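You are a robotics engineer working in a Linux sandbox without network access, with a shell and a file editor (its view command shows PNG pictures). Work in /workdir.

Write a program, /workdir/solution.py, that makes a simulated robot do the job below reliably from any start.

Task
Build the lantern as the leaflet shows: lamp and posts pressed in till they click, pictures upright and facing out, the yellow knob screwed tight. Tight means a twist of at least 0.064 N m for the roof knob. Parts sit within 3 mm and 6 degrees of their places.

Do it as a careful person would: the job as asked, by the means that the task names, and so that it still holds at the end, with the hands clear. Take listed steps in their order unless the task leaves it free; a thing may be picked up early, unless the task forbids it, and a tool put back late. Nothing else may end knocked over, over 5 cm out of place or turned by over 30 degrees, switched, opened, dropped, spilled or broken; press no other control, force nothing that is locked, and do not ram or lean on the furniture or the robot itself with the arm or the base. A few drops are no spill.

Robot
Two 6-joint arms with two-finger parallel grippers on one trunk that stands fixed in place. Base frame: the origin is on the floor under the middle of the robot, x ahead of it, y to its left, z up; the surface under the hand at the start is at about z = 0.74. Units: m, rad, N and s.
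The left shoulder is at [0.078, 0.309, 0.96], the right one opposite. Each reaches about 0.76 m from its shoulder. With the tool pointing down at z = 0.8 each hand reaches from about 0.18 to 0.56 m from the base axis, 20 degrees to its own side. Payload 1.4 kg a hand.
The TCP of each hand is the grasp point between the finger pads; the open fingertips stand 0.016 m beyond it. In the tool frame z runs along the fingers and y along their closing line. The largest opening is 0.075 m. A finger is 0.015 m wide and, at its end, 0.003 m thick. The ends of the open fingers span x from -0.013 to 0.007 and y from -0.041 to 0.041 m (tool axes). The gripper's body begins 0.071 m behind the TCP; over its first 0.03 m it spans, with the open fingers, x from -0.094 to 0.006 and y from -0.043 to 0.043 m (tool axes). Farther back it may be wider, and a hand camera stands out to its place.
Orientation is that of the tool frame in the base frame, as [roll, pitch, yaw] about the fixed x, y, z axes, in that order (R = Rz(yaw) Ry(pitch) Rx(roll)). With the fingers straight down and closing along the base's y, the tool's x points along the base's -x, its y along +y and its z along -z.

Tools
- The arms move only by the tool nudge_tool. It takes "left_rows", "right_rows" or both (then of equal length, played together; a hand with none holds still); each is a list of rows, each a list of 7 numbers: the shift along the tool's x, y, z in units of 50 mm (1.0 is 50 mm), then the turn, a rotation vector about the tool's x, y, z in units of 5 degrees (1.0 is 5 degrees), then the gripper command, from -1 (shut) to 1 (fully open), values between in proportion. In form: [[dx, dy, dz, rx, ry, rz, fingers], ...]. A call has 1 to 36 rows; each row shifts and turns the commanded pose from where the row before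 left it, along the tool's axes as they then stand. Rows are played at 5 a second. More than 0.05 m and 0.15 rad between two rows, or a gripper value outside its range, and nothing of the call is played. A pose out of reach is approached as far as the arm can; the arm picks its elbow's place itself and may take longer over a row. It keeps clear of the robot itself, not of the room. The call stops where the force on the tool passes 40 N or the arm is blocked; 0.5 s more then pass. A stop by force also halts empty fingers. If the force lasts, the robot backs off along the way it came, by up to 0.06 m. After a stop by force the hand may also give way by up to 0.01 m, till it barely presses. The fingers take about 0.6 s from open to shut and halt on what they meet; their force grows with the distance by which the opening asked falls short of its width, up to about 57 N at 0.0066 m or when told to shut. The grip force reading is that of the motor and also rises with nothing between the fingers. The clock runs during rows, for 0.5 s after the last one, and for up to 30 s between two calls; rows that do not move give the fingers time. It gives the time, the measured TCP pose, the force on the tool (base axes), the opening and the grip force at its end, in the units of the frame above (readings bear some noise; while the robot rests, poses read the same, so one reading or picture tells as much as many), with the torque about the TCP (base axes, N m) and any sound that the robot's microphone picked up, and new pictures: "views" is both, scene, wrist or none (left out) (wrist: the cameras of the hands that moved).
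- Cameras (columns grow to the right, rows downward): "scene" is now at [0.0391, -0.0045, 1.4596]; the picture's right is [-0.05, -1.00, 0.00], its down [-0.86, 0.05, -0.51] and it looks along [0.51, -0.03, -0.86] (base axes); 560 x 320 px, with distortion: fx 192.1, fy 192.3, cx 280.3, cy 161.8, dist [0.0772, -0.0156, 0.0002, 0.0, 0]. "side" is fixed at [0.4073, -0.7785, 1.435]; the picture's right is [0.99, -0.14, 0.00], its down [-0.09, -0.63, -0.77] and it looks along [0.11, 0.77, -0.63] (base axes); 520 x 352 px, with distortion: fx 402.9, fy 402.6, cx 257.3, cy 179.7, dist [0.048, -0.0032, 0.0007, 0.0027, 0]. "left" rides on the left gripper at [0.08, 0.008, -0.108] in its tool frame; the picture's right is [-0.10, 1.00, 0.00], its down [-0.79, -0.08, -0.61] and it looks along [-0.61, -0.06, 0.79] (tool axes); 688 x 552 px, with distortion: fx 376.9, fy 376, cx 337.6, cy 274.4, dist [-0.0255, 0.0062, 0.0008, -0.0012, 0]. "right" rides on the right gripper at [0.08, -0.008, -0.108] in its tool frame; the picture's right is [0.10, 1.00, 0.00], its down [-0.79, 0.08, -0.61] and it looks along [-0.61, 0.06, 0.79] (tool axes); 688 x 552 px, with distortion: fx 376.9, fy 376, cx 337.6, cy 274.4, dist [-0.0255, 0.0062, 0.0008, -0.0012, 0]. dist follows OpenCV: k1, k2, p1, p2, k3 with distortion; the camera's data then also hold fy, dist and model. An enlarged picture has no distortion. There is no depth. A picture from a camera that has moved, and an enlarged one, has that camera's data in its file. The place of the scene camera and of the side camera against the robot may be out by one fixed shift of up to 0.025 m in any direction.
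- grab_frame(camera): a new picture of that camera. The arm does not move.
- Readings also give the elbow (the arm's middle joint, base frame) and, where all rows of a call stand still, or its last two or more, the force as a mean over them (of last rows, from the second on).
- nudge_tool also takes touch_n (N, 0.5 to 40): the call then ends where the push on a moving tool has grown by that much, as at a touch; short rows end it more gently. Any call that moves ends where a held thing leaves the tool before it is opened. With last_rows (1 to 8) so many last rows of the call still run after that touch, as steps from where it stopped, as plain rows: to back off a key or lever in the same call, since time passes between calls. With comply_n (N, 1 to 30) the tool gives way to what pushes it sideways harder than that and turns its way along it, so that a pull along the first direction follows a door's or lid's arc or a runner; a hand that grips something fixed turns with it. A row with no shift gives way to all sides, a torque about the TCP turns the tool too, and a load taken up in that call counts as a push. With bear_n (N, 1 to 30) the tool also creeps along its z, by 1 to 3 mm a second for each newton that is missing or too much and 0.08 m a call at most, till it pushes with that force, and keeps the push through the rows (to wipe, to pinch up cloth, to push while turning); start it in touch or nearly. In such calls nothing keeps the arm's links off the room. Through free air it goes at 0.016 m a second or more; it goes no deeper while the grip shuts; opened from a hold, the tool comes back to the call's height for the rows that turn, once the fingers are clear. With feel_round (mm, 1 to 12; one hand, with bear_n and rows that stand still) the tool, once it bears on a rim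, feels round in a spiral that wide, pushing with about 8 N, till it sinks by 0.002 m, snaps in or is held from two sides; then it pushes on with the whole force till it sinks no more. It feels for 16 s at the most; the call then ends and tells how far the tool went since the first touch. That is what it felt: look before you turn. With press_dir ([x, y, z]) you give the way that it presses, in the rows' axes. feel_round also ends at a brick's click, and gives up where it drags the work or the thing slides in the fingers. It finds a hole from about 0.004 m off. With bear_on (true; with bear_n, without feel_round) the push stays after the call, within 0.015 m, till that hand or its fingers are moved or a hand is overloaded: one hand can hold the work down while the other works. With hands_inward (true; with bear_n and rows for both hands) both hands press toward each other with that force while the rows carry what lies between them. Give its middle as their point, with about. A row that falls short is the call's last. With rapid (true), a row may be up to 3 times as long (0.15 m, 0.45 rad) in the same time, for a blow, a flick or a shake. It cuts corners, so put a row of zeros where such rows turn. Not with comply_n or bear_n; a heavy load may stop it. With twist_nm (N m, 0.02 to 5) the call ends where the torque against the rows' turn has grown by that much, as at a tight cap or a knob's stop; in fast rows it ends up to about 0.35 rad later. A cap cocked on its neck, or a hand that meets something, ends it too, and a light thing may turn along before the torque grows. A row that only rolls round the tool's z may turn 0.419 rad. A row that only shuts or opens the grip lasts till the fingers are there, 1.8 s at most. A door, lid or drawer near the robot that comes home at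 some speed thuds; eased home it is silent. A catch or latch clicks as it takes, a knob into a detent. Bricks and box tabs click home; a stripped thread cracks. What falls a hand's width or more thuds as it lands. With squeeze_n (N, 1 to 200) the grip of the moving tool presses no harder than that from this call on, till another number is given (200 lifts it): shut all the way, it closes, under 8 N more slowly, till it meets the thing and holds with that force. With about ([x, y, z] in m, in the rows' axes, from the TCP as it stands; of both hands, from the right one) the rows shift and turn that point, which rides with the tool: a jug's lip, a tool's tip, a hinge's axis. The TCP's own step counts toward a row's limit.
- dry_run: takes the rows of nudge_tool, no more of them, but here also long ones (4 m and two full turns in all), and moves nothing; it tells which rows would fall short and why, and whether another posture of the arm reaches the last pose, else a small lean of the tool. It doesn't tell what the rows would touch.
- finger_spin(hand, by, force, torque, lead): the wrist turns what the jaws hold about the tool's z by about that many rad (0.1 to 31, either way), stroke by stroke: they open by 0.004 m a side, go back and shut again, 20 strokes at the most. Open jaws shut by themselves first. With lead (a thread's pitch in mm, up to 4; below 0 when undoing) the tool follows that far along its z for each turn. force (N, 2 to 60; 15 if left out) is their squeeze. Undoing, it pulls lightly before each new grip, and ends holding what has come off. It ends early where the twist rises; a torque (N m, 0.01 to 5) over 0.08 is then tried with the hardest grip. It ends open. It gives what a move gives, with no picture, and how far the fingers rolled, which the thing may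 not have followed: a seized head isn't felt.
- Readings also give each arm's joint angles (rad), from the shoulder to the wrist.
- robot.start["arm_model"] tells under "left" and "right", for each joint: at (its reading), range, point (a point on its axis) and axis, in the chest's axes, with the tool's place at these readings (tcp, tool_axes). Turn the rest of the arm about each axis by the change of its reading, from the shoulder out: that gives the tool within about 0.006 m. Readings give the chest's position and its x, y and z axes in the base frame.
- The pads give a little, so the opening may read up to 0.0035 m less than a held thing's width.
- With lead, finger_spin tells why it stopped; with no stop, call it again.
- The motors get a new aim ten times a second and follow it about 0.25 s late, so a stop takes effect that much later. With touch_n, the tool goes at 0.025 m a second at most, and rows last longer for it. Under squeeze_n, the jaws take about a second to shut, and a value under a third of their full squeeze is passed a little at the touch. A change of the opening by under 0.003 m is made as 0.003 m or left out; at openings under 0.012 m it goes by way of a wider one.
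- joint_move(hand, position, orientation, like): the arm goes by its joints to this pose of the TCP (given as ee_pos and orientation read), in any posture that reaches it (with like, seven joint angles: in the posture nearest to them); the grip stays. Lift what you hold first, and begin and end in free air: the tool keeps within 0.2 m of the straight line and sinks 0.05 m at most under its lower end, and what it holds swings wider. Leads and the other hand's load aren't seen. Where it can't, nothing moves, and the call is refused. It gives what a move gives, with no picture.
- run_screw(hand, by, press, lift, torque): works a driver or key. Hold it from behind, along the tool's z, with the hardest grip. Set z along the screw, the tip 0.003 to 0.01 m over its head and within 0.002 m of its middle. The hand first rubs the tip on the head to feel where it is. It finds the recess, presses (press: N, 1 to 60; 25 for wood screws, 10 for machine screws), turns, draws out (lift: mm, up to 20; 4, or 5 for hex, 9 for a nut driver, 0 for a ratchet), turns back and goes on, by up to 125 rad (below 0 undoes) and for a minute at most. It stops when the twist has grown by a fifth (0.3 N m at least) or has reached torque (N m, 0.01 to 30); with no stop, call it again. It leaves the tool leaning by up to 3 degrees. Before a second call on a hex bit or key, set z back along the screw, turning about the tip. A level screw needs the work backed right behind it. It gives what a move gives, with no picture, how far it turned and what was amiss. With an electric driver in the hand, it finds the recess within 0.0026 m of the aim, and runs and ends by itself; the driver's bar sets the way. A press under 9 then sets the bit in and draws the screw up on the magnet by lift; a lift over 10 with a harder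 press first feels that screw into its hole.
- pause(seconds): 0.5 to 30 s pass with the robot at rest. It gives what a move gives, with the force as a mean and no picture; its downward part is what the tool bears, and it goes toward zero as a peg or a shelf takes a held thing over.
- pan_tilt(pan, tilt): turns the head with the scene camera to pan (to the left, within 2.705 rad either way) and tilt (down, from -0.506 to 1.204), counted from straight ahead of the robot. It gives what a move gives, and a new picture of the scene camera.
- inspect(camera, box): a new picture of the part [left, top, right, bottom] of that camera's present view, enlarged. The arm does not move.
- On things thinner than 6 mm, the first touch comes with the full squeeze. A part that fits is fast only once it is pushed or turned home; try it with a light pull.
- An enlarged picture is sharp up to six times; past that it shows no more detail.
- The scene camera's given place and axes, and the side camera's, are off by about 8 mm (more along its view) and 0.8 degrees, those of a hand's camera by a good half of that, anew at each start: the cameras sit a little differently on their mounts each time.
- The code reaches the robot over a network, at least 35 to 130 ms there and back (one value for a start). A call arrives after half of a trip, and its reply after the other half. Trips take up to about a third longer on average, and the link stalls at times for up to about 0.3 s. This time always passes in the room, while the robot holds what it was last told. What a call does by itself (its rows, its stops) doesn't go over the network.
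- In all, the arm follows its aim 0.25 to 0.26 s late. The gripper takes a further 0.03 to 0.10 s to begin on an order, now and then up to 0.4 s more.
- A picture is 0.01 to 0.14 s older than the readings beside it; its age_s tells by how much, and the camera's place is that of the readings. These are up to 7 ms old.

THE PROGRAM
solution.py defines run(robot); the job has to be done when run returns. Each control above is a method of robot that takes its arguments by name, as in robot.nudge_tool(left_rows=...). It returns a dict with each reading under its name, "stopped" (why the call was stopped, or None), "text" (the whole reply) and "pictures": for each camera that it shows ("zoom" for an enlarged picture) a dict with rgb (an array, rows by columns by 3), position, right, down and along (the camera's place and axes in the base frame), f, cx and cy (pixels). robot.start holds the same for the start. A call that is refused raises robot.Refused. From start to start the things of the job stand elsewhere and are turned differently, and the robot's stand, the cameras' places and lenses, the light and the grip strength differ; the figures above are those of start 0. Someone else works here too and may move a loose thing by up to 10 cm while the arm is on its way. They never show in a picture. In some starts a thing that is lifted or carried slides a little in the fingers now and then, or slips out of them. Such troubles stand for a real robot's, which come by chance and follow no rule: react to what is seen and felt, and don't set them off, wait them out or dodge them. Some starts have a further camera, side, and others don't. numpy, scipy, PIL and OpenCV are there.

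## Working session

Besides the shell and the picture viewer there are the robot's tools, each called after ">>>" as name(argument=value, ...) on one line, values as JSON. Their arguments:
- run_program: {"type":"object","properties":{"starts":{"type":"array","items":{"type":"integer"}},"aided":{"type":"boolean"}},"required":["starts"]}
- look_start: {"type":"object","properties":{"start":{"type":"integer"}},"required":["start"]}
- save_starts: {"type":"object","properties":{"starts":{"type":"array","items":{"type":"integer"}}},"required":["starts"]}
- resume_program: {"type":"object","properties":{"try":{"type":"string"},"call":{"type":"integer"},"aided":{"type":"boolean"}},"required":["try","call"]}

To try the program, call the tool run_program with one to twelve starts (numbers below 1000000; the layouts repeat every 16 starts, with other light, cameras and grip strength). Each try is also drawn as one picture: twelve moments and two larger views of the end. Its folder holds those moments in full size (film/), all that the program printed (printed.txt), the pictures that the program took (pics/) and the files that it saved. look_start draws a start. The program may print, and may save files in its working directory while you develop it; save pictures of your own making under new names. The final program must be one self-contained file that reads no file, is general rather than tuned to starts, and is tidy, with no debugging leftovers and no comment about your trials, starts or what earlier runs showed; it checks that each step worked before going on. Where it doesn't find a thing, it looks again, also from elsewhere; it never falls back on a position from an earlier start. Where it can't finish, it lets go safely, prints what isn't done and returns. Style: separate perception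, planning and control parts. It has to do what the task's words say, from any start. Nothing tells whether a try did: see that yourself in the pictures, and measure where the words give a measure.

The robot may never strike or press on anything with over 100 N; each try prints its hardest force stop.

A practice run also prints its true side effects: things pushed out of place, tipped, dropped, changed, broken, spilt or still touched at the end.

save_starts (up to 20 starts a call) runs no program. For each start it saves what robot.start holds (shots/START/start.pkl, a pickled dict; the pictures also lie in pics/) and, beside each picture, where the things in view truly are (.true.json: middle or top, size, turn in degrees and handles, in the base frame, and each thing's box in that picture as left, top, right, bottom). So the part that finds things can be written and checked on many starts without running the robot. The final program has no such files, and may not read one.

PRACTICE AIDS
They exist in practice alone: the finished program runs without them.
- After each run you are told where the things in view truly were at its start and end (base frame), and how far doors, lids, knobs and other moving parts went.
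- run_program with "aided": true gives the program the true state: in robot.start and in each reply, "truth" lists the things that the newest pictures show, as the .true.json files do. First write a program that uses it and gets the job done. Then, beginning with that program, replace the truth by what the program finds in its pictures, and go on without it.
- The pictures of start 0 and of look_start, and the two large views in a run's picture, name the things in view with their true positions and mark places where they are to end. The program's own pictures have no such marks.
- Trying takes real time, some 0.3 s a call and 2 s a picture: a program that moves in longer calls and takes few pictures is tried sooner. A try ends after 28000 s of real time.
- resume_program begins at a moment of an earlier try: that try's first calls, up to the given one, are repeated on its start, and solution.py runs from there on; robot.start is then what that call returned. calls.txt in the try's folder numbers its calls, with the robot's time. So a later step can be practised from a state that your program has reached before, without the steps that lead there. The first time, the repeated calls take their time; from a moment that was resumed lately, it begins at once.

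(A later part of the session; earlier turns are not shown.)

```bash
cd /workdir && cat src/h_arm.py
```

```text
# ---------------------------------------------------------------- control

STIFFNESS = np.array([80, 80, 80, 9, 9, 9.0])
NEAR_ENOUGH = np.array([0.8, 0.3, 0.3, 10, 10, 8]) * 1e-3
WRIST = np.arange(6) > 2
WIDEST = 75


class Friction:
    """How far each joint's aim has to lead the joint: a bias, and a band that turns with its way."""

    def __init__(self):
        self.values = np.c_[np.zeros(6), np.array([5, 12, 6, 7, 9, 7]) * 1e-3]
        self.P = np.tile(np.diag([0.01, 0.004]) ** 2, (6, 1, 1))

    def lead(self, way):
        return self.values[:, 0] + way * self.values[:, 1]

    def learn(self, way, lead, travel):
        self.P += np.diag([0.0005 + 0.002 * min(travel, 1), 0.0004]) ** 2
        h = np.c_[np.ones(6), way]
        Ph = np.einsum('jab,jb->ja', self.P, h)
        gain = Ph / ((Ph * h).sum(1, keepdims=True) + 0.004 ** 2)
        self.values += gain * (lead - self.lead(way))[:, None]
        self.P -= gain[:, :, None] * Ph[:, None, :]


class Arm:
    """Moves one hand to true poses, leading its soft joints by what they lag."""

    def __init__(self, robot, world, hand):
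        self.robot, self.world, self.hand = robot, world, hand
        self.side, self.chain = hand.side, hand.chain
        self.friction = Friction()
        self.way = np.zeros(6)
        self.grip = 1.0
        self.aim = None

    def sense(self, reply):
        """Takes in the readings; joint angles and tool pose together are finer than either."""
        q = np.delete(reply[self.side + '_joint angles'], 2)
        R = Rotation.from_euler('xyz', reply[self.side + '_orientation']).as_matrix()
        T = self.chain.forward(q)
        weight = np.repeat([4.0, 0.6], 3)
        miss = np.r_[reply[self.side + '_ee_pos'] - T[:3, 3], rotvec(R @ T[:3, :3].T)] * weight
        rows = self.chain.jacobian(q) * weight[:, None]
        q = q + np.linalg.solve(rows.T @ rows + np.eye(6), rows.T @ miss)
        self.hand.arrive(q, self.way.copy(), reply[self.side + '_width'])

    def take_over(self, reply):
        """Commands the pose that the hand is in, so that later rows start from a known aim."""
        self.sense(reply)
        self.aim = self.chain.forward(self.hand.q + self.friction.lead(0))
        angles = Rotation.from_matrix(self.aim[:3, :3]).as_euler('xyz')
        with suppress(self.robot.Refused):
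            self.sense(self.robot.joint_move(hand=self.side, position=self.aim[:3, 3].tolist(),
                                             orientation=angles.tolist()))

    def send(self, aims, **options):
        """Plays these commanded poses, in rows as fine as the robot takes them; returns the last reply."""
        steps = []
        for a, b in zip([self.aim] + aims, aims):
            n = int(max(norm(part) for part in (twist(inv(a) @ b) / spread(48, 8)).reshape(2, 3))) + 1
            steps += [blend(a, b, (k + 1) / n) for k in range(n)]
        for first in range(0, len(steps), 36):
            rows = []
            for aim in steps[first:first + 36]:
                row = twist(inv(self.aim) @ aim).round(4)
                rows.append((row / spread(50, 5)).tolist() + [self.grip])
                self.aim = self.aim @ untwist(row)
            reply = self.robot.nudge_tool(**{self.side + '_rows': rows}, **options)
            self.sense(reply)
            if reply['stopped'] or 'out of reach' in reply['text']:
                self.take_over(reply)
                raise Setback('the %s arm was stopped: %s' % (self.side, reply['stopped'] or 'out of reach'))
        return reply

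    def ease(self, aim):
        return self.send([blend(self.aim, aim, s) for s in (0.3, 0.7, 0.93, 1)])

    def lag(self):
        aim = self.chain.inverse(self.aim)
        return self.friction.lead(self.way) if aim is None else aim - self.hand.q

    def lead(self, q):
        aim = q + self.friction.lead(self.way)
        return self.chain.forward(np.clip(aim, self.chain.range[:, 0] + 0.01, self.chain.range[:, 1] - 0.01))

    def follow(self, *legs, pace=1.0, free=True):
        """Moves through each leg's postures, easing in and out; in free air it learns the lag."""
        start = last = self.hand.q
        aims = []
        for leg in legs:
            path = np.vstack([np.linspace(a, b, 6) for a, b in zip([last] + leg, leg)])
            tools = [self.chain.forward(q) for q in path]
            steps = np.array([twist(inv(a) @ b) / spread(30, 6) for a, b in zip(tools, tools[1:])])
            run = np.r_[0, np.linalg.norm(steps.reshape(-1, 2, 3), axis=2).max(1).cumsum()] / pace
            for s in np.linspace(0, 1, int(1.4 * run[-1]) + 4)[1:]:
                q = np.array([np.interp(run[-1] * s * s * (3 - 2 * s), run, joint) for joint in path.T])
                self.way = np.clip(self.way + (q - last) / 0.002, -1, 1)
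                aims.append(self.lead(q))
                last = q
        reply = self.send(aims + aims[-1:])
        if free:
            if norm(self.chain.forward(last)[:3, 3] - self.chain.forward(self.hand.q)[:3, 3]) > 0.025:
                self.relax()
                raise Setback('the %s arm met something' % self.side)
            self.friction.learn(self.way, self.lag(), abs(last - start).max())
        return reply

    def posture(self, T):
        q = self.hand.inverse(T)
        if q is None or self.chain.room(q) < -0.01:
            raise Setback('out of the %s arm\'s reach' % self.side)
        return q

    def straight(self, start, goal):
        n = int(distance_between(start, goal) / 0.008) + 1
        return [self.posture(blend(start, goal, (k + 1) / n)) for k in range(n)]

    def line(self, T, **how):
        return self.follow(self.straight(self.hand.T, T), **how)

    def rise(self, height):
        """Goes straight up, as far as the arm allows."""
        space = Space(self.world, self.hand)
        while height > 5 * MM and space.room(self.hand.inverse(raised(self.hand.T, height))) < 0:
            height -= 3 * MM
        self.line(raised(self.hand.T, height), pace=0.4)

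    def load(self):
        """Points on whatever the hand carries, in its frame."""
        back = inv(self.hand.T)
        return np.vstack([np.zeros((0, 3))] + [apply(back @ thing.T, thing.kind.skin)
                                               for thing in self.world.with_riders(self.hand)])

    def travel(self, q, margin=15 * MM):
        space = Space(self.world, self.hand, self.world.with_riders(self.hand))
        self.follow(space.route(self.hand.q, q, self.hand.width / MM, self.load(), margin))

    def inch(self, T, point, wrist):
        """One small step: each joint's aim goes on by what the joint lacks. The jerky wrist may be left at rest."""
        q, here = self.hand.q, self.hand.T
        weight = np.repeat([1.0, 0.02], 3)
        rows = self.hand.jacobian(point) * weight[:, None]
        miss = np.r_[apply(T, point) - apply(here, point), rotvec(T @ inv(here))] * weight
        moving = ~WRIST | wrist
        for near_enough in (NEAR_ENOUGH * WRIST, NEAR_ENOUGH):
            lack = np.linalg.lstsq(rows * moving, miss, rcond=None)[0]
            moving &= abs(lack) > near_enough
        self.way = np.where(moving, np.sign(lack), self.way)
        lag, least = self.lag(), self.friction.lead(0.6 * self.way * moving)
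        lag = np.where(np.where(moving, self.way * (least - lag) > 0, WRIST), least, lag)
        self.ease(self.chain.forward(q + lack * moving + lag))

    def settle(self, T, tolerance, point=PAD, steps=6):
        """Inches toward T until this point of the tool stands true."""
        if distance_between(self.hand.T, T) > 0.02:
            self.line(T, pace=0.4)
        for step in range(steps):
            askew = step < 3 and norm(rotvec(T @ inv(self.hand.T)) * (1, 1, 1.6)) > 1.3 * DEG
            miss = norm((apply(self.hand.T, point) - apply(T, point)) * (1, 1, 0.5))
            if miss < tolerance and not askew:
                return
            self.inch(T, point, askew or miss > 4 * MM)

    def sink(self, depth, point):
        """Lowers a held part gently; tells how far it went before something held it up."""
        start, gone, stalls = self.hand.T, 0.0, 0
        while gone < depth - 0.5 * MM and stalls < 4:
            if stalls < 2:
                self.inch(raised(start, -gone - 2.5 * MM), point, gone > 6 * MM)
            else:
                self.push(2.0 * stalls - 1, point)
            before, gone = gone, (apply(start, point) - apply(self.hand.T, point))[2]
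            stalls = stalls + 1 if gone - before < (1 if stalls < 2 else 1.5) * MM else 0
        return gone

    def lower(self, height, **how):
        """Goes straight down from where it stands."""
        return self.line(raised(self.hand.T, -height), **how)

    def push(self, force, point):
        """Presses down at a point of the tool, whatever the joints' friction takes."""
        return self.ease(self.lead(self.hand.q - force * self.hand.jacobian(point)[2] / STIFFNESS))

    def relax(self):
        """Stops pressing on anything."""
        self.ease(self.chain.forward(self.hand.q + self.friction.lead(0)))

    def open(self, mm):
        grip = 2 * min(mm, WIDEST) / WIDEST - 1
        if grip != self.grip:
            self.grip = grip
            self.send([self.aim] * 2)

    def close(self):
        """Shuts gently, then with full force; tells the opening in mm."""
        self.grip = -1.0
        self.send([self.aim] * 2, squeeze_n=20)
        self.send([self.aim] * 2, squeeze_n=200)
        return self.hand.width / MM

    def withdraw(self):
        """Parks without knowing the room: in and up first, then round to the side."""
        bearing = np.arctan2(*(self.hand.T[:3, 3] - self.chain.foot)[1::-1])
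        self.follow([self.posture(parking(self.hand, bearing))], [self.posture(parking(self.hand))])

    def park(self):
        if distance_between(self.hand.T, parking(self.hand)) > 0.04:
            self.travel(self.posture(parking(self.hand)))
```

```bash
cd /workdir && cat src/i_task.py; cat exp/dev.py
```

```text
# ---------------------------------------------------------------- the job

class Builder:
    """Carries out the leaflet's steps, checking each before the next."""

    def __init__(self, robot):
        self.robot = robot
        self.world = World(robot.start)
        self.eyes = Eyes(robot, self.world)
        self.planner = Planner(self.world)
        self.arms = {hand: Arm(robot, self.world, hand) for hand in self.world.hands.values()}

    # ---- getting to know the table

    def survey(self):
        world, eyes = self.world, self.eyes
        for arm in self.arms.values():
            arm.take_over(self.robot.pause(seconds=0.5))
            arm.withdraw()
        view = eyes.mount_head()
        for thing in (world.leaflet, world.roof, world.base):
            eyes.find(view, thing)
        eyes.find_racked(view, world.post_rack, world.posts)
        eyes.find_racked(view, world.panel_rack, world.panels)
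        for thing in (world.stand, world.lamp, world.knob):
            eyes.find(view, thing)
        eyes.map_table(view)

    def calibrate(self):
        """Learns each arm's errors by looking at the large parts from unlike postures."""
        world = self.world
        for hand, arm in self.arms.items():
            mounted = self.eyes.mount_wrist(arm.side)
            marks = sorted((world.base, world.roof), key=lambda thing: norm(thing.middle - hand.chain.foot))
            visited = []
            for margin in (60, 45, 35, 30):
                mark = marks[0] if len(visited) % 2 else world.base
                postures = self.planner.viewpoints(hand, mark.middle, margin * MM)
                if postures:
                    visited.append(max(postures, key=lambda q: min([norm(q - old) for old in visited],
                                                                   default=-norm(q - hand.q))))
                    arm.travel(visited[-1], 0.8 * margin * MM)
                    mounted = mounted or self.eyes.mount_wrist(arm.side)
                    view = self.eyes.picture(arm.side)
                    for thing in [mark] + [other for other in marks if other is not mark]:
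                        self.eyes.measure(view, thing)
            arm.park()

    def park(self, but=None):
        for arm in self.arms.values():
            if arm is not but:
                arm.park()

    def locate(self, thing):
        """Makes sure of where a loose thing is, and searches for it if it is not there."""
        if thing.known and self.eyes.look('scene', [thing])[0] is not False:
            return
        thing.known = False
        self.park()
        if not self.eyes.find(self.eyes.picture('scene'), thing):
            self.search(thing)

    def search(self, thing):
        """Looks with the hands' cameras, first where the head's camera can't see."""
        world, eyes = self.world, self.eyes
        spots = SPOTS[::2, ::2][world.elbow_room[::2, ::2] > 0] + EZ * 15 * MM
        reach = np.min([np.linalg.norm((spots - hand.chain.foot)[:, :2], axis=1) for hand in self.arms], axis=0)
        spots = spots[(reach < 0.62) & np.all([flat_distance(spots, other) > 0 for other in world.known()], axis=0)]
        chance = np.where(eyes.in_sight('scene', world.cameras['scene'].T, spots, 15 * MM)[1], 0.03, 1.0)
        nearness = np.exp(-((spots[:, None] - spots) ** 2).sum(-1) / 0.08 ** 2)
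        for _ in range(8):
            focus = (nearness @ chance).argmax()
            hand = self.planner.nearest_hand(spots[focus])
            mount = world.cameras[hand.side].local
            sights = [(q, eyes.in_sight(hand.side, hand.forward(q) @ mount, spots, 15 * MM)[1])
                      for q in self.planner.viewpoints(hand, spots[focus], 25 * MM)]
            if sights:
                q, seen = max(sights, key=lambda sight: (chance * nearness[focus] ** 0.3)[sight[1]].sum())
                self.park(but=self.arms[hand])
                self.arms[hand].open(WIDEST)
                self.arms[hand].travel(q, 20 * MM)
                if eyes.find(eyes.picture(hand.side), thing):
                    return
                chance[seen] *= 0.1
            chance *= 1 - 0.5 * nearness[focus]
        raise Setback('the %s is nowhere to be seen' % thing.kind.name)

    # ---- handling parts

    def pick(self, arm, thing, grasp):
        """Takes hold of a part, aiming by a close look at it."""
        hand = arm.hand
        relative = inv(footing(thing.T)) @ grasp.tool
        self.park(but=arm)
        arm.open(grasp.width + grasp.gape)
        arm.travel(arm.posture(raised(grasp.tool, APPROACH)))
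        for height in (APPROACH, 0.0):
            if self.eyes.look(arm.side, [thing])[0] is False and height:
                thing.known = thing.parent is not None
                raise Setback('the %s is not where it was' % thing.kind.name)
            if height:
                arm.settle(raised(footing(thing.T) @ relative, APPROACH - 8 * MM), 2 * MM)
                arm.line(raised(footing(thing.T) @ relative, 4 * MM), pace=0.3)
            arm.settle(footing(thing.T) @ relative, 1.2 * MM)
        width = arm.close()
        if not -5 < width - grasp.width < 2 or width < 0.4:
            self.let_go(arm, grasp.width + grasp.gape)
            thing.known = thing.parent is not None
            raise Setback('the grip on the %s failed' % thing.kind.name)
        thing.attach(hand)
        thing.local = squared_up(thing.kind, thing.local)
        thing.loosen(spread((0.4, 1, 0.4), (2, 1, 2)), hand.T)

    def let_go(self, arm, opening):
        arm.relax()
        arm.open(opening)
        for thing in self.world.known():
            if thing.parent is arm.hand:
                thing.attach(None)
        arm.rise(APPROACH)

    def check_hold(self, arm, thing):
        """Measures how a part sits in the fingers."""
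        thing.loosen(spread(0.1, 0.3), arm.hand.T)
        self.eyes.look(arm.side, [thing])

    def put_down(self, arm, thing, goal, underneath=None):
        """Sets a held part on the table, or the part that hangs underneath it."""
        arm.travel(arm.posture(raised(setting(thing.kind, goal, thing.local), 25 * MM)))
        self.check_hold(arm, thing)
        tool = setting(thing.kind, goal, thing.local)
        arm.settle(raised(tool, 8 * MM), 2 * MM)
        arm.line(raised(tool, -2 * MM), pace=0.1, free=False)
        self.let_go(arm, arm.hand.width / MM + 14)
        if underneath:
            underneath.attach(None)
            thing.attach(underneath)
        resting = underneath or thing
        resting.loosen(spread(2, 4 if underneath else 10), pose(resting.middle))
        resting.rest()
        resting.known = self.eyes.look(arm.side, [resting])[0] is not False

    def fetch(self, thing, goals, rise=0.0):
        """Picks a part up so that it can go to one of goals(), turning it on the table first if need be."""
        for _ in range(4):
            if thing.parent is None:
                self.locate(thing)
            move = self.planner.next_move(thing, goals(), rise)
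            arm = self.arms[move.hand]
            self.pick(arm, thing, move.grasp)
            arm.rise(APPROACH)
            self.check_hold(arm, thing)
            if move.final:
                return arm, move.goal
            self.put_down(arm, thing, move.goal)
        raise Setback('the %s does not come to hand' % thing.kind.name)

    def insert(self, part, target, seats, guides=()):
        """Brings a part over one of the target's seats and lowers it in; returns the arm, still holding it."""
        entry = part.kind.depth * MM
        arm, goal = self.fetch(part, lambda: [target.T @ seat for seat in seats], entry)
        seat = min(seats, key=lambda seat: distance_between(target.T @ seat, goal))

        def tool(height):
            return raised(target.T @ seat, height) @ inv(part.local)

        def offsets():
            return apply(inv(target.T @ seat) @ part.T, part.kind.feet) - part.kind.feet

        arm.travel(arm.posture(tool(entry + HOVER)))
        part.loosen(spread(0.1, 0.3), arm.hand.T)
        self.eyes.look(arm.side, [target, part, *guides])
        self.eyes.look('scene', [target, part, *guides])
        for _ in range(6):
            for _ in range(5):
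                foot = apply(part.local, part.kind.feet.mean(0))
                arm.settle(tool(entry + 2.5 * MM), 0.6 * MM, foot)
                self.eyes.look(arm.side, [target, part, *guides])
                say('  hover', offsets().mean(0) / MM, rotvec(part.T @ inv(target.T @ seat)) / DEG, np.sqrt(np.diag(self.world.belief.covariance(part.frame(target)))) * 1e3)
                if abs(offsets()[:, :2]).max() < 0.9 * MM:
                    break
            gone = arm.sink(offsets()[:, 2].mean() - entry + 7 * MM, foot)
            say('  lowered', gone / MM, offsets().mean(0) / MM)
            target.loosen(spread((1, 1, 0), (0, 0, 1)), target.T)
            part.loosen(spread(0.3, 1), arm.hand.T)
            self.world.belief.loosen(slice(arm.hand.index.stop - 6, arm.hand.index.stop), np.diag(2 * Hand.WANDER))
            self.eyes.look(arm.side, [target, part, *guides])
            say('  seen', offsets().mean(0) / MM)
            if offsets()[:, 2].mean() < entry - 3 * MM:
                return arm, seat
            arm.relax()
            arm.rise(8 * MM)
        raise Setback('the %s does not go in' % part.kind.name)

    def press_home(self, arm, part, target, seat):
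        for force in (3, 8, 14, 20, 26, 32):
            reply = arm.push(force, part.local[:3, 3])
            say('  push', force, (inv(target.T @ seat) @ part.T)[:3, 3] / MM, reply[arm.side + '_contact_force'])
            if 'snap' in reply['text']:
                break

    def leave(self, arm, part, target):
        self.let_go(arm, part.kind.width + 10)
        part.attach(target)
        self.world.base.loosen(spread((1.5, 1.5, 0), (0, 0, 1.5)), self.world.base.T)
        part.loosen(spread(1.5, 2), part.T)
        self.eyes.look(arm.side, [target, part])
        say('  left at', part.local[:3, 3] / MM, tilt_of(part.local) / DEG, yaw_of(part.local) / DEG)

    # ---- the leaflet's steps

    def set_lamp(self):
        base, lamp = self.world.base, self.world.lamp
        self.planner.choose_site()
        self.locate(base)
        arm, seat = self.insert(lamp, base, QUARTERS)
        self.leave(arm, lamp, base)

    def clear_site(self):
        for thing in (self.world.roof, self.world.knob):
            if thing.known and flat_distance(self.planner.site, thing) < SITE_RADIUS:
                arm, goal = self.fetch(thing, lambda: self.planner.resting_places(thing))
                self.put_down(arm, thing, goal)

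    def press_lamp(self):
        base, lamp = self.world.base, self.world.lamp
        goals = [pose(self.planner.site) @ turn(EZ * (yaw_of(base.T) + yaw * DEG)) @ BASE.rests[0] @ lamp.local
                 for yaw in (0, -20, 20)]
        move = self.planner.next_move(lamp, goals)
        arm = self.arms[move.hand]
        self.pick(arm, lamp, move.grasp)
        self.press_home(arm, lamp, base, np.eye(4))
        arm.relax()
        base.attach(lamp)
        base.loosen(spread(1.5, 2), base.T)
        arm.rise(APPROACH)
        self.eyes.look(arm.side, [base, lamp])
        say('  base under lamp', twist(base.local) / spread(1, 1))
        self.put_down(arm, lamp, pose(self.planner.site, rot(EZ * yaw_of(move.goal))) @ BASE.rests[0], base)

    def fit_post(self, k):
        base, post = self.world.base, self.world.posts[k]
        arm, seat = self.insert(post, base, [post_seats()[k] @ quarter for quarter in QUARTERS])
        self.press_home(arm, post, base, seat)
        self.leave(arm, post, base)

    def fit_panel(self, k):
        base, panel = self.world.base, self.world.panels[k]
        arm, seat = self.insert(panel, base, [panel_seats()[k]], self.world.posts)
        self.leave(arm, panel, base)

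    def fit_roof(self):
        arm, seat = self.insert(self.world.roof, self.world.base, [ROOF_SEAT @ quarter for quarter in QUARTERS])
        self.leave(arm, self.world.roof, self.world.base)

    def stand_knob(self):
        knob = self.world.knob
        arm, goal = self.fetch(knob, lambda: self.planner.resting_places(knob, np.eye(4)))
        self.put_down(arm, knob, goal)

    def fit_knob(self):
        arm, seat = self.insert(self.world.knob, self.world.roof, [KNOB_SEAT @ turn(EZ * k * 30 * DEG) for k in range(12)])

    def steps(self):
        return ([('looking over the table', self.survey), ('checking the arms', self.calibrate),
                 ('the lamp', self.set_lamp), ('room to build', self.clear_site), ('the lamp\'s click', self.press_lamp)]
                + [('post %d' % (k + 1), partial(self.fit_post, k)) for k in range(4)]
                + [('panel %d' % (k + 1), partial(self.fit_panel, k)) for k in range(4)]
                + [('the roof', self.fit_roof), ('standing the knob up', self.stand_knob), ('the knob', self.fit_knob)])


def run(robot):
    builder = Builder(robot)
    for name, step in builder.steps():
        step()


# ================================================================ DEV
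import pickle, time, traceback, os
np.set_printoptions(precision=1, suppress=True, linewidth=220)
DEV = dict(n=0, calls=0, truth={}, t0=time.time(), t=0)
def say(*a):
    with open('log.txt', 'a') as f: print('[%d]' % DEV['calls'], *a, file=f)
def _draw(view, m, T):
    im = view.rgb.copy()
    if len(m.local):
        e, _ = m.errors(T)
        for p, w, ee in zip(view.project(apply(T, m.local)), m.weight, e):
            c = (0, 255, 0) if w > 0 and abs(ee) < 1.2 else (255, 0, 255) if w > 0 else (0, 80, 255)
            if abs(p).max() < 5000: cv2.circle(im, tuple((p * 16).round().astype(int).tolist()), 14, c, -1, cv2.LINE_AA, 4)
    return im
def _save(tag, view, fit, extra):
    DEV['n'] += 1
    name = 'v%03d_%s_%s' % (DEV['n'], view.camera, tag.replace(' ', ''))
    cv2.imwrite(name + '.jpg', _draw(view, fit.match, fit.pose)[:, :, ::-1], [1, 85])
    DEV.setdefault('fits', {})[DEV['n']] = dict(tag=tag, camera=view.camera, f=view.f, centre=view.centre, pose=view.pose, shot=view.shot, result=fit.pose, **extra)
    return name[:4]
def _names(covers):
    names = {id(v.shape): k + '.shape' for k, v in globals().items() if isinstance(v, Kind)}
    names.update({id(PALM): 'PALM', id(CAMERA_MOUNT): 'CAMERA_MOUNT'}); names.update({id(l): 'LINKS[%d]' % i for i, l in enumerate(LINKS)})
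    return [(names.get(id(s)) or 'fingers(%d)' % round(2 * (s.corners[:, 1].max() / MM - FINGER_SECTIONS[-1][3])), T, g) for s, T, g in covers]
def hook(cls, name):
    def deco(f):
        old = getattr(cls, name)
        setattr(cls, name, lambda *a, **k: f(old, *a, **k))
    return deco
@hook(View, '__init__')
def _(old, self, camera, picture):
    old(self, camera, picture); self.shot = DEV['shot'] = DEV.get('shot', 0) + 1
    if KEEP: DEV.setdefault('shots', {})[self.shot] = cv2.imencode('.jpg', self.rgb, [1, 97, cv2.IMWRITE_JPEG_SAMPLING_FACTOR, cv2.IMWRITE_JPEG_SAMPLING_FACTOR_444])[1].tobytes()
@hook(Eyes, 'fit')
def _(old, self, view, shape, guess, covariance, covers):
    f = old(self, view, shape, guess, covariance, covers); DEV['fit'] = (f, dict(guess=guess, cov=covariance, covers=_names(covers))); return f
@hook(Belief, 'surprise')
def _(old, *a):
    s = old(*a); DEV.setdefault('su', []).append(round(s)); return s
@hook(Eyes, 'measure')
def _(old, self, view, thing, *a, **k):
    DEV['fit'] = None; DEV['su'] = []; C = self.world.cameras[view.camera].T
    ok = old(self, view, thing, *a, **k)
    if DEV['fit']:
        f, ex = DEV['fit']; d = twist(inv(ex['guess']) @ f.pose); R = (C @ f.pose)[:3, :3]
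        say('   ', _save(thing.kind.name, view, f, ex), view.camera, thing.kind.name, 'ok' if ok else 'NOT SEEN', '%.2f/%d' % (f.share, f.count), DEV['su'], R @ d[:3] / MM, R @ d[3:] / DEG)
    return ok
@hook(Eyes, 'mount_wrist')
def _(old, self, side):
    DEV['su'] = []; ok = old(self, side); f, ex = DEV['fit']
    say('   ', _save('fingers', f.match.view, f, ex), 'mount', side, ok, '%.2f' % f.share, DEV['su']); return ok
@hook(Eyes, 'best_rest')
def _(old, self, view, kind, spot, covers):
    f = old(self, view, kind, spot, covers); T = self.world.cameras[view.camera].T
    say('   ', _save('find' + kind.name, view, f, dict(spot=spot, cam=T, covers=_names(covers))), 'find', view.camera, kind.name, '%.2f/%d' % (f.share, f.count), apply(T @ f.pose, kind.shape.middle) / MM, 'yaw %.0f tilt %.0f' % (yaw_of(T @ f.pose) / DEG, tilt_of(T @ f.pose) / DEG))
    return f
@hook(Arm, 'inch')
def _(old, self, T, point=PAD, *a, **k):
    q = self.hand.q; r = old(self, T, point, *a, **k)
    if VERBOSE: say('      inch', (apply(self.hand.T, point) - apply(T, point)) / MM, rotvec(self.hand.T @ inv(T)) / DEG, 'dq', (self.hand.q - q) * 1e3, 'lag', (self.lag() * 1e3).round().astype(int))
    return r
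@hook(Arm, 'push')
def _(old, self, force, point, *a, **k):
    T = self.hand.T; r = old(self, force, point, *a, **k)
    if VERBOSE: say('      push', force, (apply(self.hand.T, point) - apply(T, point)) / MM)
    return r
VERBOSE = True
@hook(Arm, 'settle')
def _(old, self, T, tolerance, point=PAD, *a, **k):
    c = DEV['calls']; r = old(self, T, tolerance, point, *a, **k)
    say('    settle', DEV['calls'] - c, (apply(self.hand.T, point) - apply(T, point)) / MM); return r
@hook(Planner, 'next_move')
def _(old, self, thing, *a, **k):
    t = time.time(); m = old(self, thing, *a, **k); g = m.grasp.tool
    say('  PLAN %s from %s %s w%.0f c=%.1f tilt %.0f yaw %.0f -> %s %s %.1fs' % (thing.kind.name, thing.middle / MM, m.hand.side, m.grasp.width, m.cost, angle_about(g[:3, 1], -EZ, g[:3, 2]) / DEG, np.arctan2(-g[0, 1], g[1, 1]) / DEG, m.goal[:3, 3] / MM, '' if m.final else 'STAGE', time.time() - t))
    return m
@hook(Setback, '__init__')
def _(old, self, *a): old(self, *a); say('  SETBACK', *a)
class Spy:
    def __init__(self, robot): DEV['robot'] = robot
    def __reduce__(self): return (str, ('robot',))
    def __getattr__(self, name):
        robot = DEV['robot']; f = getattr(robot, name)
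        if name in ('start', 'Refused'): return f
        def call(**k):
            DEV['calls'] += 1
            try: r = f(**k)
            except robot.Refused as e: say('REFUSED', name, e); raise
            DEV['t'] = r.get('t', DEV['t']); DEV['last'] = r
            if name not in ('inspect', 'grab_frame', 'pan_tilt'):
                odd = [l for l in r['text'].split('\n') if l.split(':')[0] not in robot.start and 'allow' not in l and 'mean' not in l and 'queeze' not in l]
                if odd or r['stopped']: say('    >>', name, r['stopped'], odd, [x for x in r if x not in robot.start and 'mean' not in x])
            return r
        return call
def truth(b, *names):
    r = DEV['robot'].grab_frame(camera='scene'); DEV['calls'] += 1
    for t in r.get('truth', {}).get('things', []) if isinstance(r.get('truth'), dict) else r.get('truth', []):
        if not names or any(n in t['name'] for n in names):
            near = min(b.world.known(), key=lambda th: norm(th.middle - t['centre']) + (th.kind.name != t['name'].split()[-1]))
            say('    TRUTH', t['name'], np.array(t['centre']) / MM, t.get('yaw'), t.get('tilt'), 'mine off', (near.middle - t['centre']) / MM, '%.1f' % (yaw_of(near.T) / DEG))
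class _P(pickle.Pickler):
    def persistent_id(self, o):
        if isinstance(o, Spy): return 'Spy'
        if isinstance(o, Kind): return next(k for k, v in globals().items() if v is o)
        if isinstance(o, type) and globals().get(o.__name__) is o and o.__module__ == Spy.__module__: return o.__name__
class _U(pickle.Unpickler):
    def persistent_load(self, k): return Spy(DEV['robot']) if k == 'Spy' else globals()[k]
def checkpoint(b, index):
    for v in b.eyes.lenses.values(): v.blurs = {}; v.rgb = v.rgb[:2, :2]
    _P(open('state_%d.pkl' % DEV['calls'], 'wb')).dump((b, index, DEV['calls']))
def run(robot):
    first = 0
    if RESUME:
        DEV['robot'] = robot; b, first, DEV['calls'] = _U(open(RESUME, 'rb')).load()
    else: b = Builder(Spy(robot))
    try:
        for i, (name, step) in list(enumerate(b.steps()))[first:LAST]:
            say('STEP', i, name, 'real %.0fs' % (time.time() - DEV['t0']))
            if i: checkpoint(b, i)
            if hasattr(b, 'attempt'):
                if not b.attempt(step): say('GAVE UP', name); break
            else: step()
        else: say("ALL DONE"); checkpoint(b, LAST)
        if 'extra' in globals(): extra(b)
        if 'truth' in robot.start: truth(b)
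    except Exception: traceback.print_exc(file=__import__('sys').stdout)
    print('END real %.0fs cpu %.0fs' % (time.time() - DEV['t0'], time.process_time()))
    pickle.dump(DEV.get('fits'), open('fits.pkl', 'wb'))
    for k, v in DEV.get('shots', {}).items(): open('s%03d.bin' % k, 'wb').write(v)
```

```bash
cd /workdir && cat src/b_shapes.py src/c_parts.py
```

```text
# ---------------------------------------------------------------- shapes

def block(x, y, z):
    """Corners of a box in mm; a single number is a width about zero."""
    spans = [(-v / 2, v / 2) if np.isscalar(v) else v for v in (x, y, z)]
    return [(a, b, c) for a in spans[0] for b in spans[1] for c in spans[2]]


def rounded(corners, radius):
    """Points of a box with rounded edges."""
    signs = np.sign(corners - np.mean(corners, axis=0))
    return np.vstack([corners + signs * radius * (unit(way) - 1) for way in product((0, 1), repeat=3) if any(way)])


def lathe(profile, sides=48):
    """Points of a turned body in mm, from (radius, height) pairs."""
    angles = np.arange(sides) * 2 * np.pi / sides
    return [(r * np.cos(a), r * np.sin(a), z) for r, z in profile for a in angles]


class Solid:
    """A convex body of one paint, with its faces and edges."""

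    def __init__(self, corners_mm, paint=None):
        self.corners = np.array(corners_mm, float) * MM
        self.paint = paint
        hull = ConvexHull(self.corners)
        self.planes = np.unique(hull.equations.round(7), axis=0)
        self.triangles = self.corners[hull.simplices]
        self.middle = self.corners.mean(0)
        self.radius = np.linalg.norm(self.corners - self.middle, axis=1).max()
        self.edges = []
        normals = hull.equations[:, :3]
        for i, others in enumerate(hull.neighbors):
            for k, j in enumerate(others):
                if i < j and normals[i] @ normals[j] < 1 - 1e-7:
                    a, b = self.corners[np.delete(hull.simplices[i], k)]
                    self.edges.append((a, b, normals[i], normals[j]))

    def distance(self, points):
        """Signed distance to the nearest face's plane: below zero inside."""
        return (points @ self.planes[:, :3].T + self.planes[:, 3]).max(-1)

    def hides(self, eye, points, grow):
        """Which of the points lie behind this body as seen from the eye."""
        a = self.planes[:, :3] @ eye + self.planes[:, 3] - grow
        b = points @ self.planes[:, :3].T + self.planes[:, 3] - grow
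        t = a / np.where(abs(a - b) < 1e-12, 1e-12, a - b)
        enter = np.where(a > 0, np.where(b > 0, 2.0, t), 0.0).max(1)
        leave = np.where((a <= 0) & (b > 0), t, 1.0).min(1)
        return enter < leave


class Shape:
    """Convex bodies and square holes, with sample points along their edges."""

    def __init__(self, solids, holes=(), spacing=2 * MM):
        self.solids = solids
        self.corners = np.vstack([s.corners for s in solids])
        self.middle = (self.corners.min(0) + self.corners.max(0)) / 2
        self.radius = np.linalg.norm(self.corners - self.middle, axis=1).max()
        edges = [e + (s.paint,) for s in solids if s.paint for e in s.edges]
        for x, y, z, width in holes:
            for n in (EX, EY, -EX, -EY):
                middle = (np.array([x, y, z]) - n * width / 2) * MM
                half = np.cross(EZ, n) * width / 2 * MM
                edges.append((middle - half, middle + half, EZ, n, 'hole'))
        samples, paints = [], []
        for a, b, n1, n2, paint in edges:
            length = norm(b - a)
            count = max(int(length / spacing), min(4, int(length / (1.3 * MM))), 1)
            if length < 2.6 * MM:
                count = 1
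            for s in (np.arange(count) + 1) / (count + 1):
                samples.append((a + s * (b - a), unit(b - a), n1, n2))
                paints.append(paint)
        samples = np.array(samples).reshape(-1, 4, 3)
        self.points, self.tangents, self.first, self.second = samples.transpose(1, 0, 2)
        self.paints = np.array(paints)
        self.sharp = (self.first * self.second).sum(1) < np.cos(55 * DEG)

    def skin(self, spacing):
        """Points spread over the surface, corners included."""
        points = [self.corners]
        for solid in self.solids:
            for triangle in solid.triangles:
                n = int(np.ptp(triangle, axis=0).max() / spacing) + 1
                points.append(np.array([(i, j, n - i - j) for i in range(n + 1) for j in range(n + 1 - i)])
                              @ triangle / n)
        points = np.vstack(points)
        first = np.unique((points / spacing).round(), axis=0, return_index=True)[1]
        return np.unique(np.vstack([self.corners, points[first]]), axis=0)

    def distance(self, points):
        return np.min([solid.distance(points) for solid in self.solids], axis=0)

    def hides(self, T, points, grow):
        """Which points (camera frame) this shape covers when it stands at T."""
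        back = inv(T)
        eye, local = back[:3, 3], apply(back, points)
        hidden = np.zeros(len(points), bool)
        rays = unit(local - eye)
        for solid in self.solids:
            miss = np.linalg.norm(np.cross(rays, solid.middle - eye), axis=1)
            near = ~hidden & (miss < solid.radius + 2 * abs(grow))
            if near.any():
                hidden[near] = solid.hides(eye, local[near], grow)
        return hidden

    def visible_edges(self, T):
        """Indices of the samples in sight at T, and which lie on the outline."""
        sight = unit(inv(T)[:3, 3] - self.points)
        a, b = (self.first * sight).sum(1), (self.second * sight).sum(1)
        hole = self.paints == 'hole'
        outline = np.where(hole, a > 0, a * b < 0)
        crease = self.sharp & (np.minimum(a, b) > 0.03)
        index = np.flatnonzero(outline | crease)
        lifted = self.points[index] + 0.05 * MM * unit(self.first + self.second)[index]
        index = index[~self.hides(T, apply(T, lifted), -0.02 * MM)]
        return index, outline[index]


# ---------------------------------------------------------------- the kit and the hand (mm)

TABLE = 0.74
CORNER = 42
POST_HEIGHT = 92
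SKIRT = 8
BOSS = 54
QUARTERS = [turn(EZ * k * 90 * DEG) for k in range(4)]


def at(x, y, z):
    return pose(np.array([x, y, z]) * MM)


def lying(height, middle, slope=0):
    return at(0, 0, height) @ turn(EY * (90 + slope) * DEG) @ at(0, 0, -middle)


def moved(corners, shift=(0, 0, 0), mirror=(1, 1, 1)):
    return (np.array(corners) + shift) * mirror


@dataclass(eq=False)
class Kind:
    """What all things of one sort have in common."""
    name: str
    shape: Shape
    bulk: list              # convex bodies to keep clear of
    rests: list             # the ways it lies on the table
    sides: int = 1          # turns about its z that leave it looking the same
    slots: tuple = ()       # where it holds other things
    width: float = 0        # across the grip
    floor: float = 0        # how far down its z the fingers reach
    bite: float = 0         # how far below its axis they reach while it lies
    depth: float = 0        # how far it goes into its seat
    tilt: float = 0         # the handiest tilt of the hand, in degrees
    ends: tuple = ()        # for a grip along its axis: both faces' z, and how far past the axis the fingers reach

    def __post_init__(self):
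        self.paint = self.shape.solids[0].paint
        self.bulk = Shape([Solid(corners) for corners in self.bulk])
        self.skin = self.bulk.skin(7 * MM)
        self.feet = self.bulk.corners[self.bulk.corners[:, 2] == self.bulk.corners[:, 2].min()]


def post_shape():
    top = POST_HEIGHT
    ribs = [moved(block((1.85, 8), (1.85, 8), (0, top - 3)) + block((3.35, 8), (3.35, 8), (0, top)), mirror=(a, b, 1))
            for a in (-1, 1) for b in (-1, 1)]
    core = block(8.3, 8.3, (0, top - 3)) + block(6.1, 6.1, (0, top))
    peg = block(10, 10, (-10.7, 0)) + block(7.4, 7.4, (-12, 0))
    return Shape([Solid(corners, 'red') for corners in ribs + [core, peg]])


def roof_shape():
    walls = [moved(wall, mirror=(a, a, 1)) for a in (-1, 1)
             for wall in (block((51.8, 55.5), 111, (0, SKIRT)), block(111, (51.8, 55.5), (0, SKIRT)))]
    teal = [block(130.8, 130.8, (SKIRT, 10.5)), block(26, 26, (38, BOSS))] + walls
    return Shape([Solid(corners, 'teal') for corners in teal] + [Solid(corners) for corners in ROOF_SLOPES]
                 + [Solid(lathe([(4, BOSS), (4, 63.2), (3, 65)], 24), 'grey')], spacing=3 * MM)


def rack_shape(plate, bar, height, holes=()):
    return Shape([Solid(block(*plate, (0, 3)), 'grey'), Solid(block(*bar, (3, height)), 'grey')], holes, 4 * MM)


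ROOF_SLOPES = [block(a, a, (9, low)) + block(b, b, (9, high))
               for a, low, b, high in ((129, 10.4, 90, 15), (90, 15, 58, 24), (58, 24, 26, 38))]
SHEET = block((0, 3), 420, (0, 1)) + block((148, 151), 420, (264, 265))

BASE = Kind('base', Shape([Solid(block(111.6, 111.6, (-14, 0)), 'brown'),
                           Solid(rounded(block(121.8, 121.8, (-24.2, -13.8)), 2.2), 'brown')],
                          [(0, 0, 0, 12.7)] + [(a * CORNER, b * CORNER, 0, 10.7) for a in (-1, 1) for b in (-1, 1)],
                          4 * MM),
            [block(112, 112, (-26, 0)) + block(122, 122, (-26, -14))], [at(0, 0, 26)], 4)
LAMP = Kind('lamp', Shape([Solid(lathe([(18.2, 0), (19, 0.8), (19, 17.2), (18.2, 18)]), 'pale'),
                           Solid(block(12, 12, (-7.8, 0)) + block(9.6, 9.6, (-9, 0)), 'black'),
                           Solid(lathe([(7.5, 18), (8, 26), (5.5, 35), (1, 43)], 12))]),
            [lathe([(19, 0), (19, 18)], 12), block(12, 12, (-9, 42))], [lying(18.2, 9)], 4,
            width=38, floor=3.5, bite=8, depth=9, ends=(0, 18, -10.5))
POST = Kind('post', post_shape(), [block(16, 16, (0, POST_HEIGHT)), block(10, 10, (-12, 0))], [lying(8, 40)], 4,
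            width=16, floor=68, bite=4, depth=12, tilt=-20)
PANEL = Kind('panel', Shape([Solid(block(75, 3, (0, 90)), 'pale')]), [block(75, 3, (0, 90))],
             [at(0, 45, 1.5) @ turn(EX * 90 * DEG)], 2, width=3, floor=60, depth=POST_HEIGHT, tilt=-10)
ROOF = Kind('roof', roof_shape(), ROOF_SLOPES + [block(132, 132, (SKIRT, 11)), block(112, 112, (0, SKIRT)),
                                                 block(26, 26, (38, BOSS)), block(8, 8, (BOSS, 65))], [np.eye(4)], 4,
            width=26, floor=41, depth=SKIRT, tilt=-20)
KNOB = Kind('knob', Shape([Solid(lathe([(12.7, 0), (12.7, 12.8), (5.5, 18)]), 'yellow'),
                           Solid(lathe([(5, 18), (8.1, 22), (8.1, 25.4), (0.9, 34)]), 'yellow')]),
            [lathe([(13, 0), (13, 13), (8, 26), (1, 34)], 12)], [lying(12.3, 12), np.eye(4)], 12,
            width=25.4, floor=3, bite=7.5, depth=11, ends=(0, 34, 6))
POST_RACK = Kind('post rack', rack_shape((42, 208), (28, 184), 18), [block(42, 208, (0, 18))], [np.eye(4)], 2,
                 [at(0, y, 18) for y in (-75, -25, 25, 75)])
PANEL_RACK = Kind('panel rack', rack_shape((90, 228), (76, 204), 17), [block(90, 228, (0, 18))], [np.eye(4)], 2,
                  [at(x, y, 4) @ QUARTERS[1] for x in (-30, 30) for y in (-55, 55)])
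STAND = Kind('stand', rack_shape((40, 56), (26, 26), 13, [(0, 0, 13, 13.2)]),
             [block(40, 56, (0, 6)), block(26, 26, (0, 13))], [np.eye(4)], 2, [at(0, 0, 13)])
LEAFLET = Kind('leaflet', Shape([Solid(SHEET, 'pale')], spacing=10 * MM), [SHEET + block((0, 195), 420, (0, 1))],
               [at(-75, 0, 0)])


@lru_cache(None)
def filled(rack, part):
    """A rack with a part in each slot, as one thing to look for."""
    parts = [Solid(apply(slot, part.bulk.solids[0].corners) / MM, part.paint) for slot in rack.slots]
    shape = Shape(parts + rack.shape.solids, spacing=4 * MM)
    return Kind(rack.name, shape, [shape.corners / MM], rack.rests, rack.sides)


# Sections of a finger: z, x of its sloping edge, y of its inner and outer face.
FINGER_SECTIONS = [(14.1, -4.3, -0.1, 2.8), (2.1, -17.5, 0.3, 4.8), (-12.9, -29.7, 0.9, 7.5),
                   (-23.9, -38.5, 1.4, 12.1), (-33.9, -46.7, 1.7, 16.2), (-41.9, -57.7, 2.1, 19.6),
                   (-50, -94, 2, 24), (-64, -94, 2, 26)]
FINGER_END = np.array([(6.5, 0, 15), (-4.5, 0, 15)]) * MM
PAD = np.array([-2, 0, 4]) * MM
PALM = Shape([Solid(block((-94, 10), 100, (-85, -57))), Solid(moved(lathe([(34, -200), (34, -85)], 10), (-44, 0, 0)))])
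CAMERA_MOUNT = Shape([Solid(moved(block(28, 44, 28), (86, 0, -116))), Solid(block((-14, 80), 30, (-142, -124)))])
LINKS = [Shape([Solid(lathe([(radius, -radius), (radius, length + radius)], 10))])
         for radius, length in ((50, 264), (45, 252), (40, 84))]


@lru_cache(None)
def fingers(opening):
    """Both fingers at an opening given in mm."""
    solids = []
    for side in (-1, 1):
        rings = [[(x, side * (opening / 2 + y), z) for x in (back, 6.6) for y in (inner, outer)]
                 for z, back, inner, outer in FINGER_SECTIONS]
        solids += [Solid(a + b, 'dark' if b[0][2] > -45 else None) for a, b in zip(rings, rings[1:])]
    for solid in solids:
        solid.edges = [e for e in solid.edges if e[0][2] != e[1][2] or e[0][2] > 14 * MM]
    return Shape(solids, spacing=1.5 * MM)


@lru_cache(None)
def hand_skin(opening):
    return np.vstack([fingers(opening).skin(9 * MM), PALM.skin(16 * MM), CAMERA_MOUNT.skin(14 * MM)])
```

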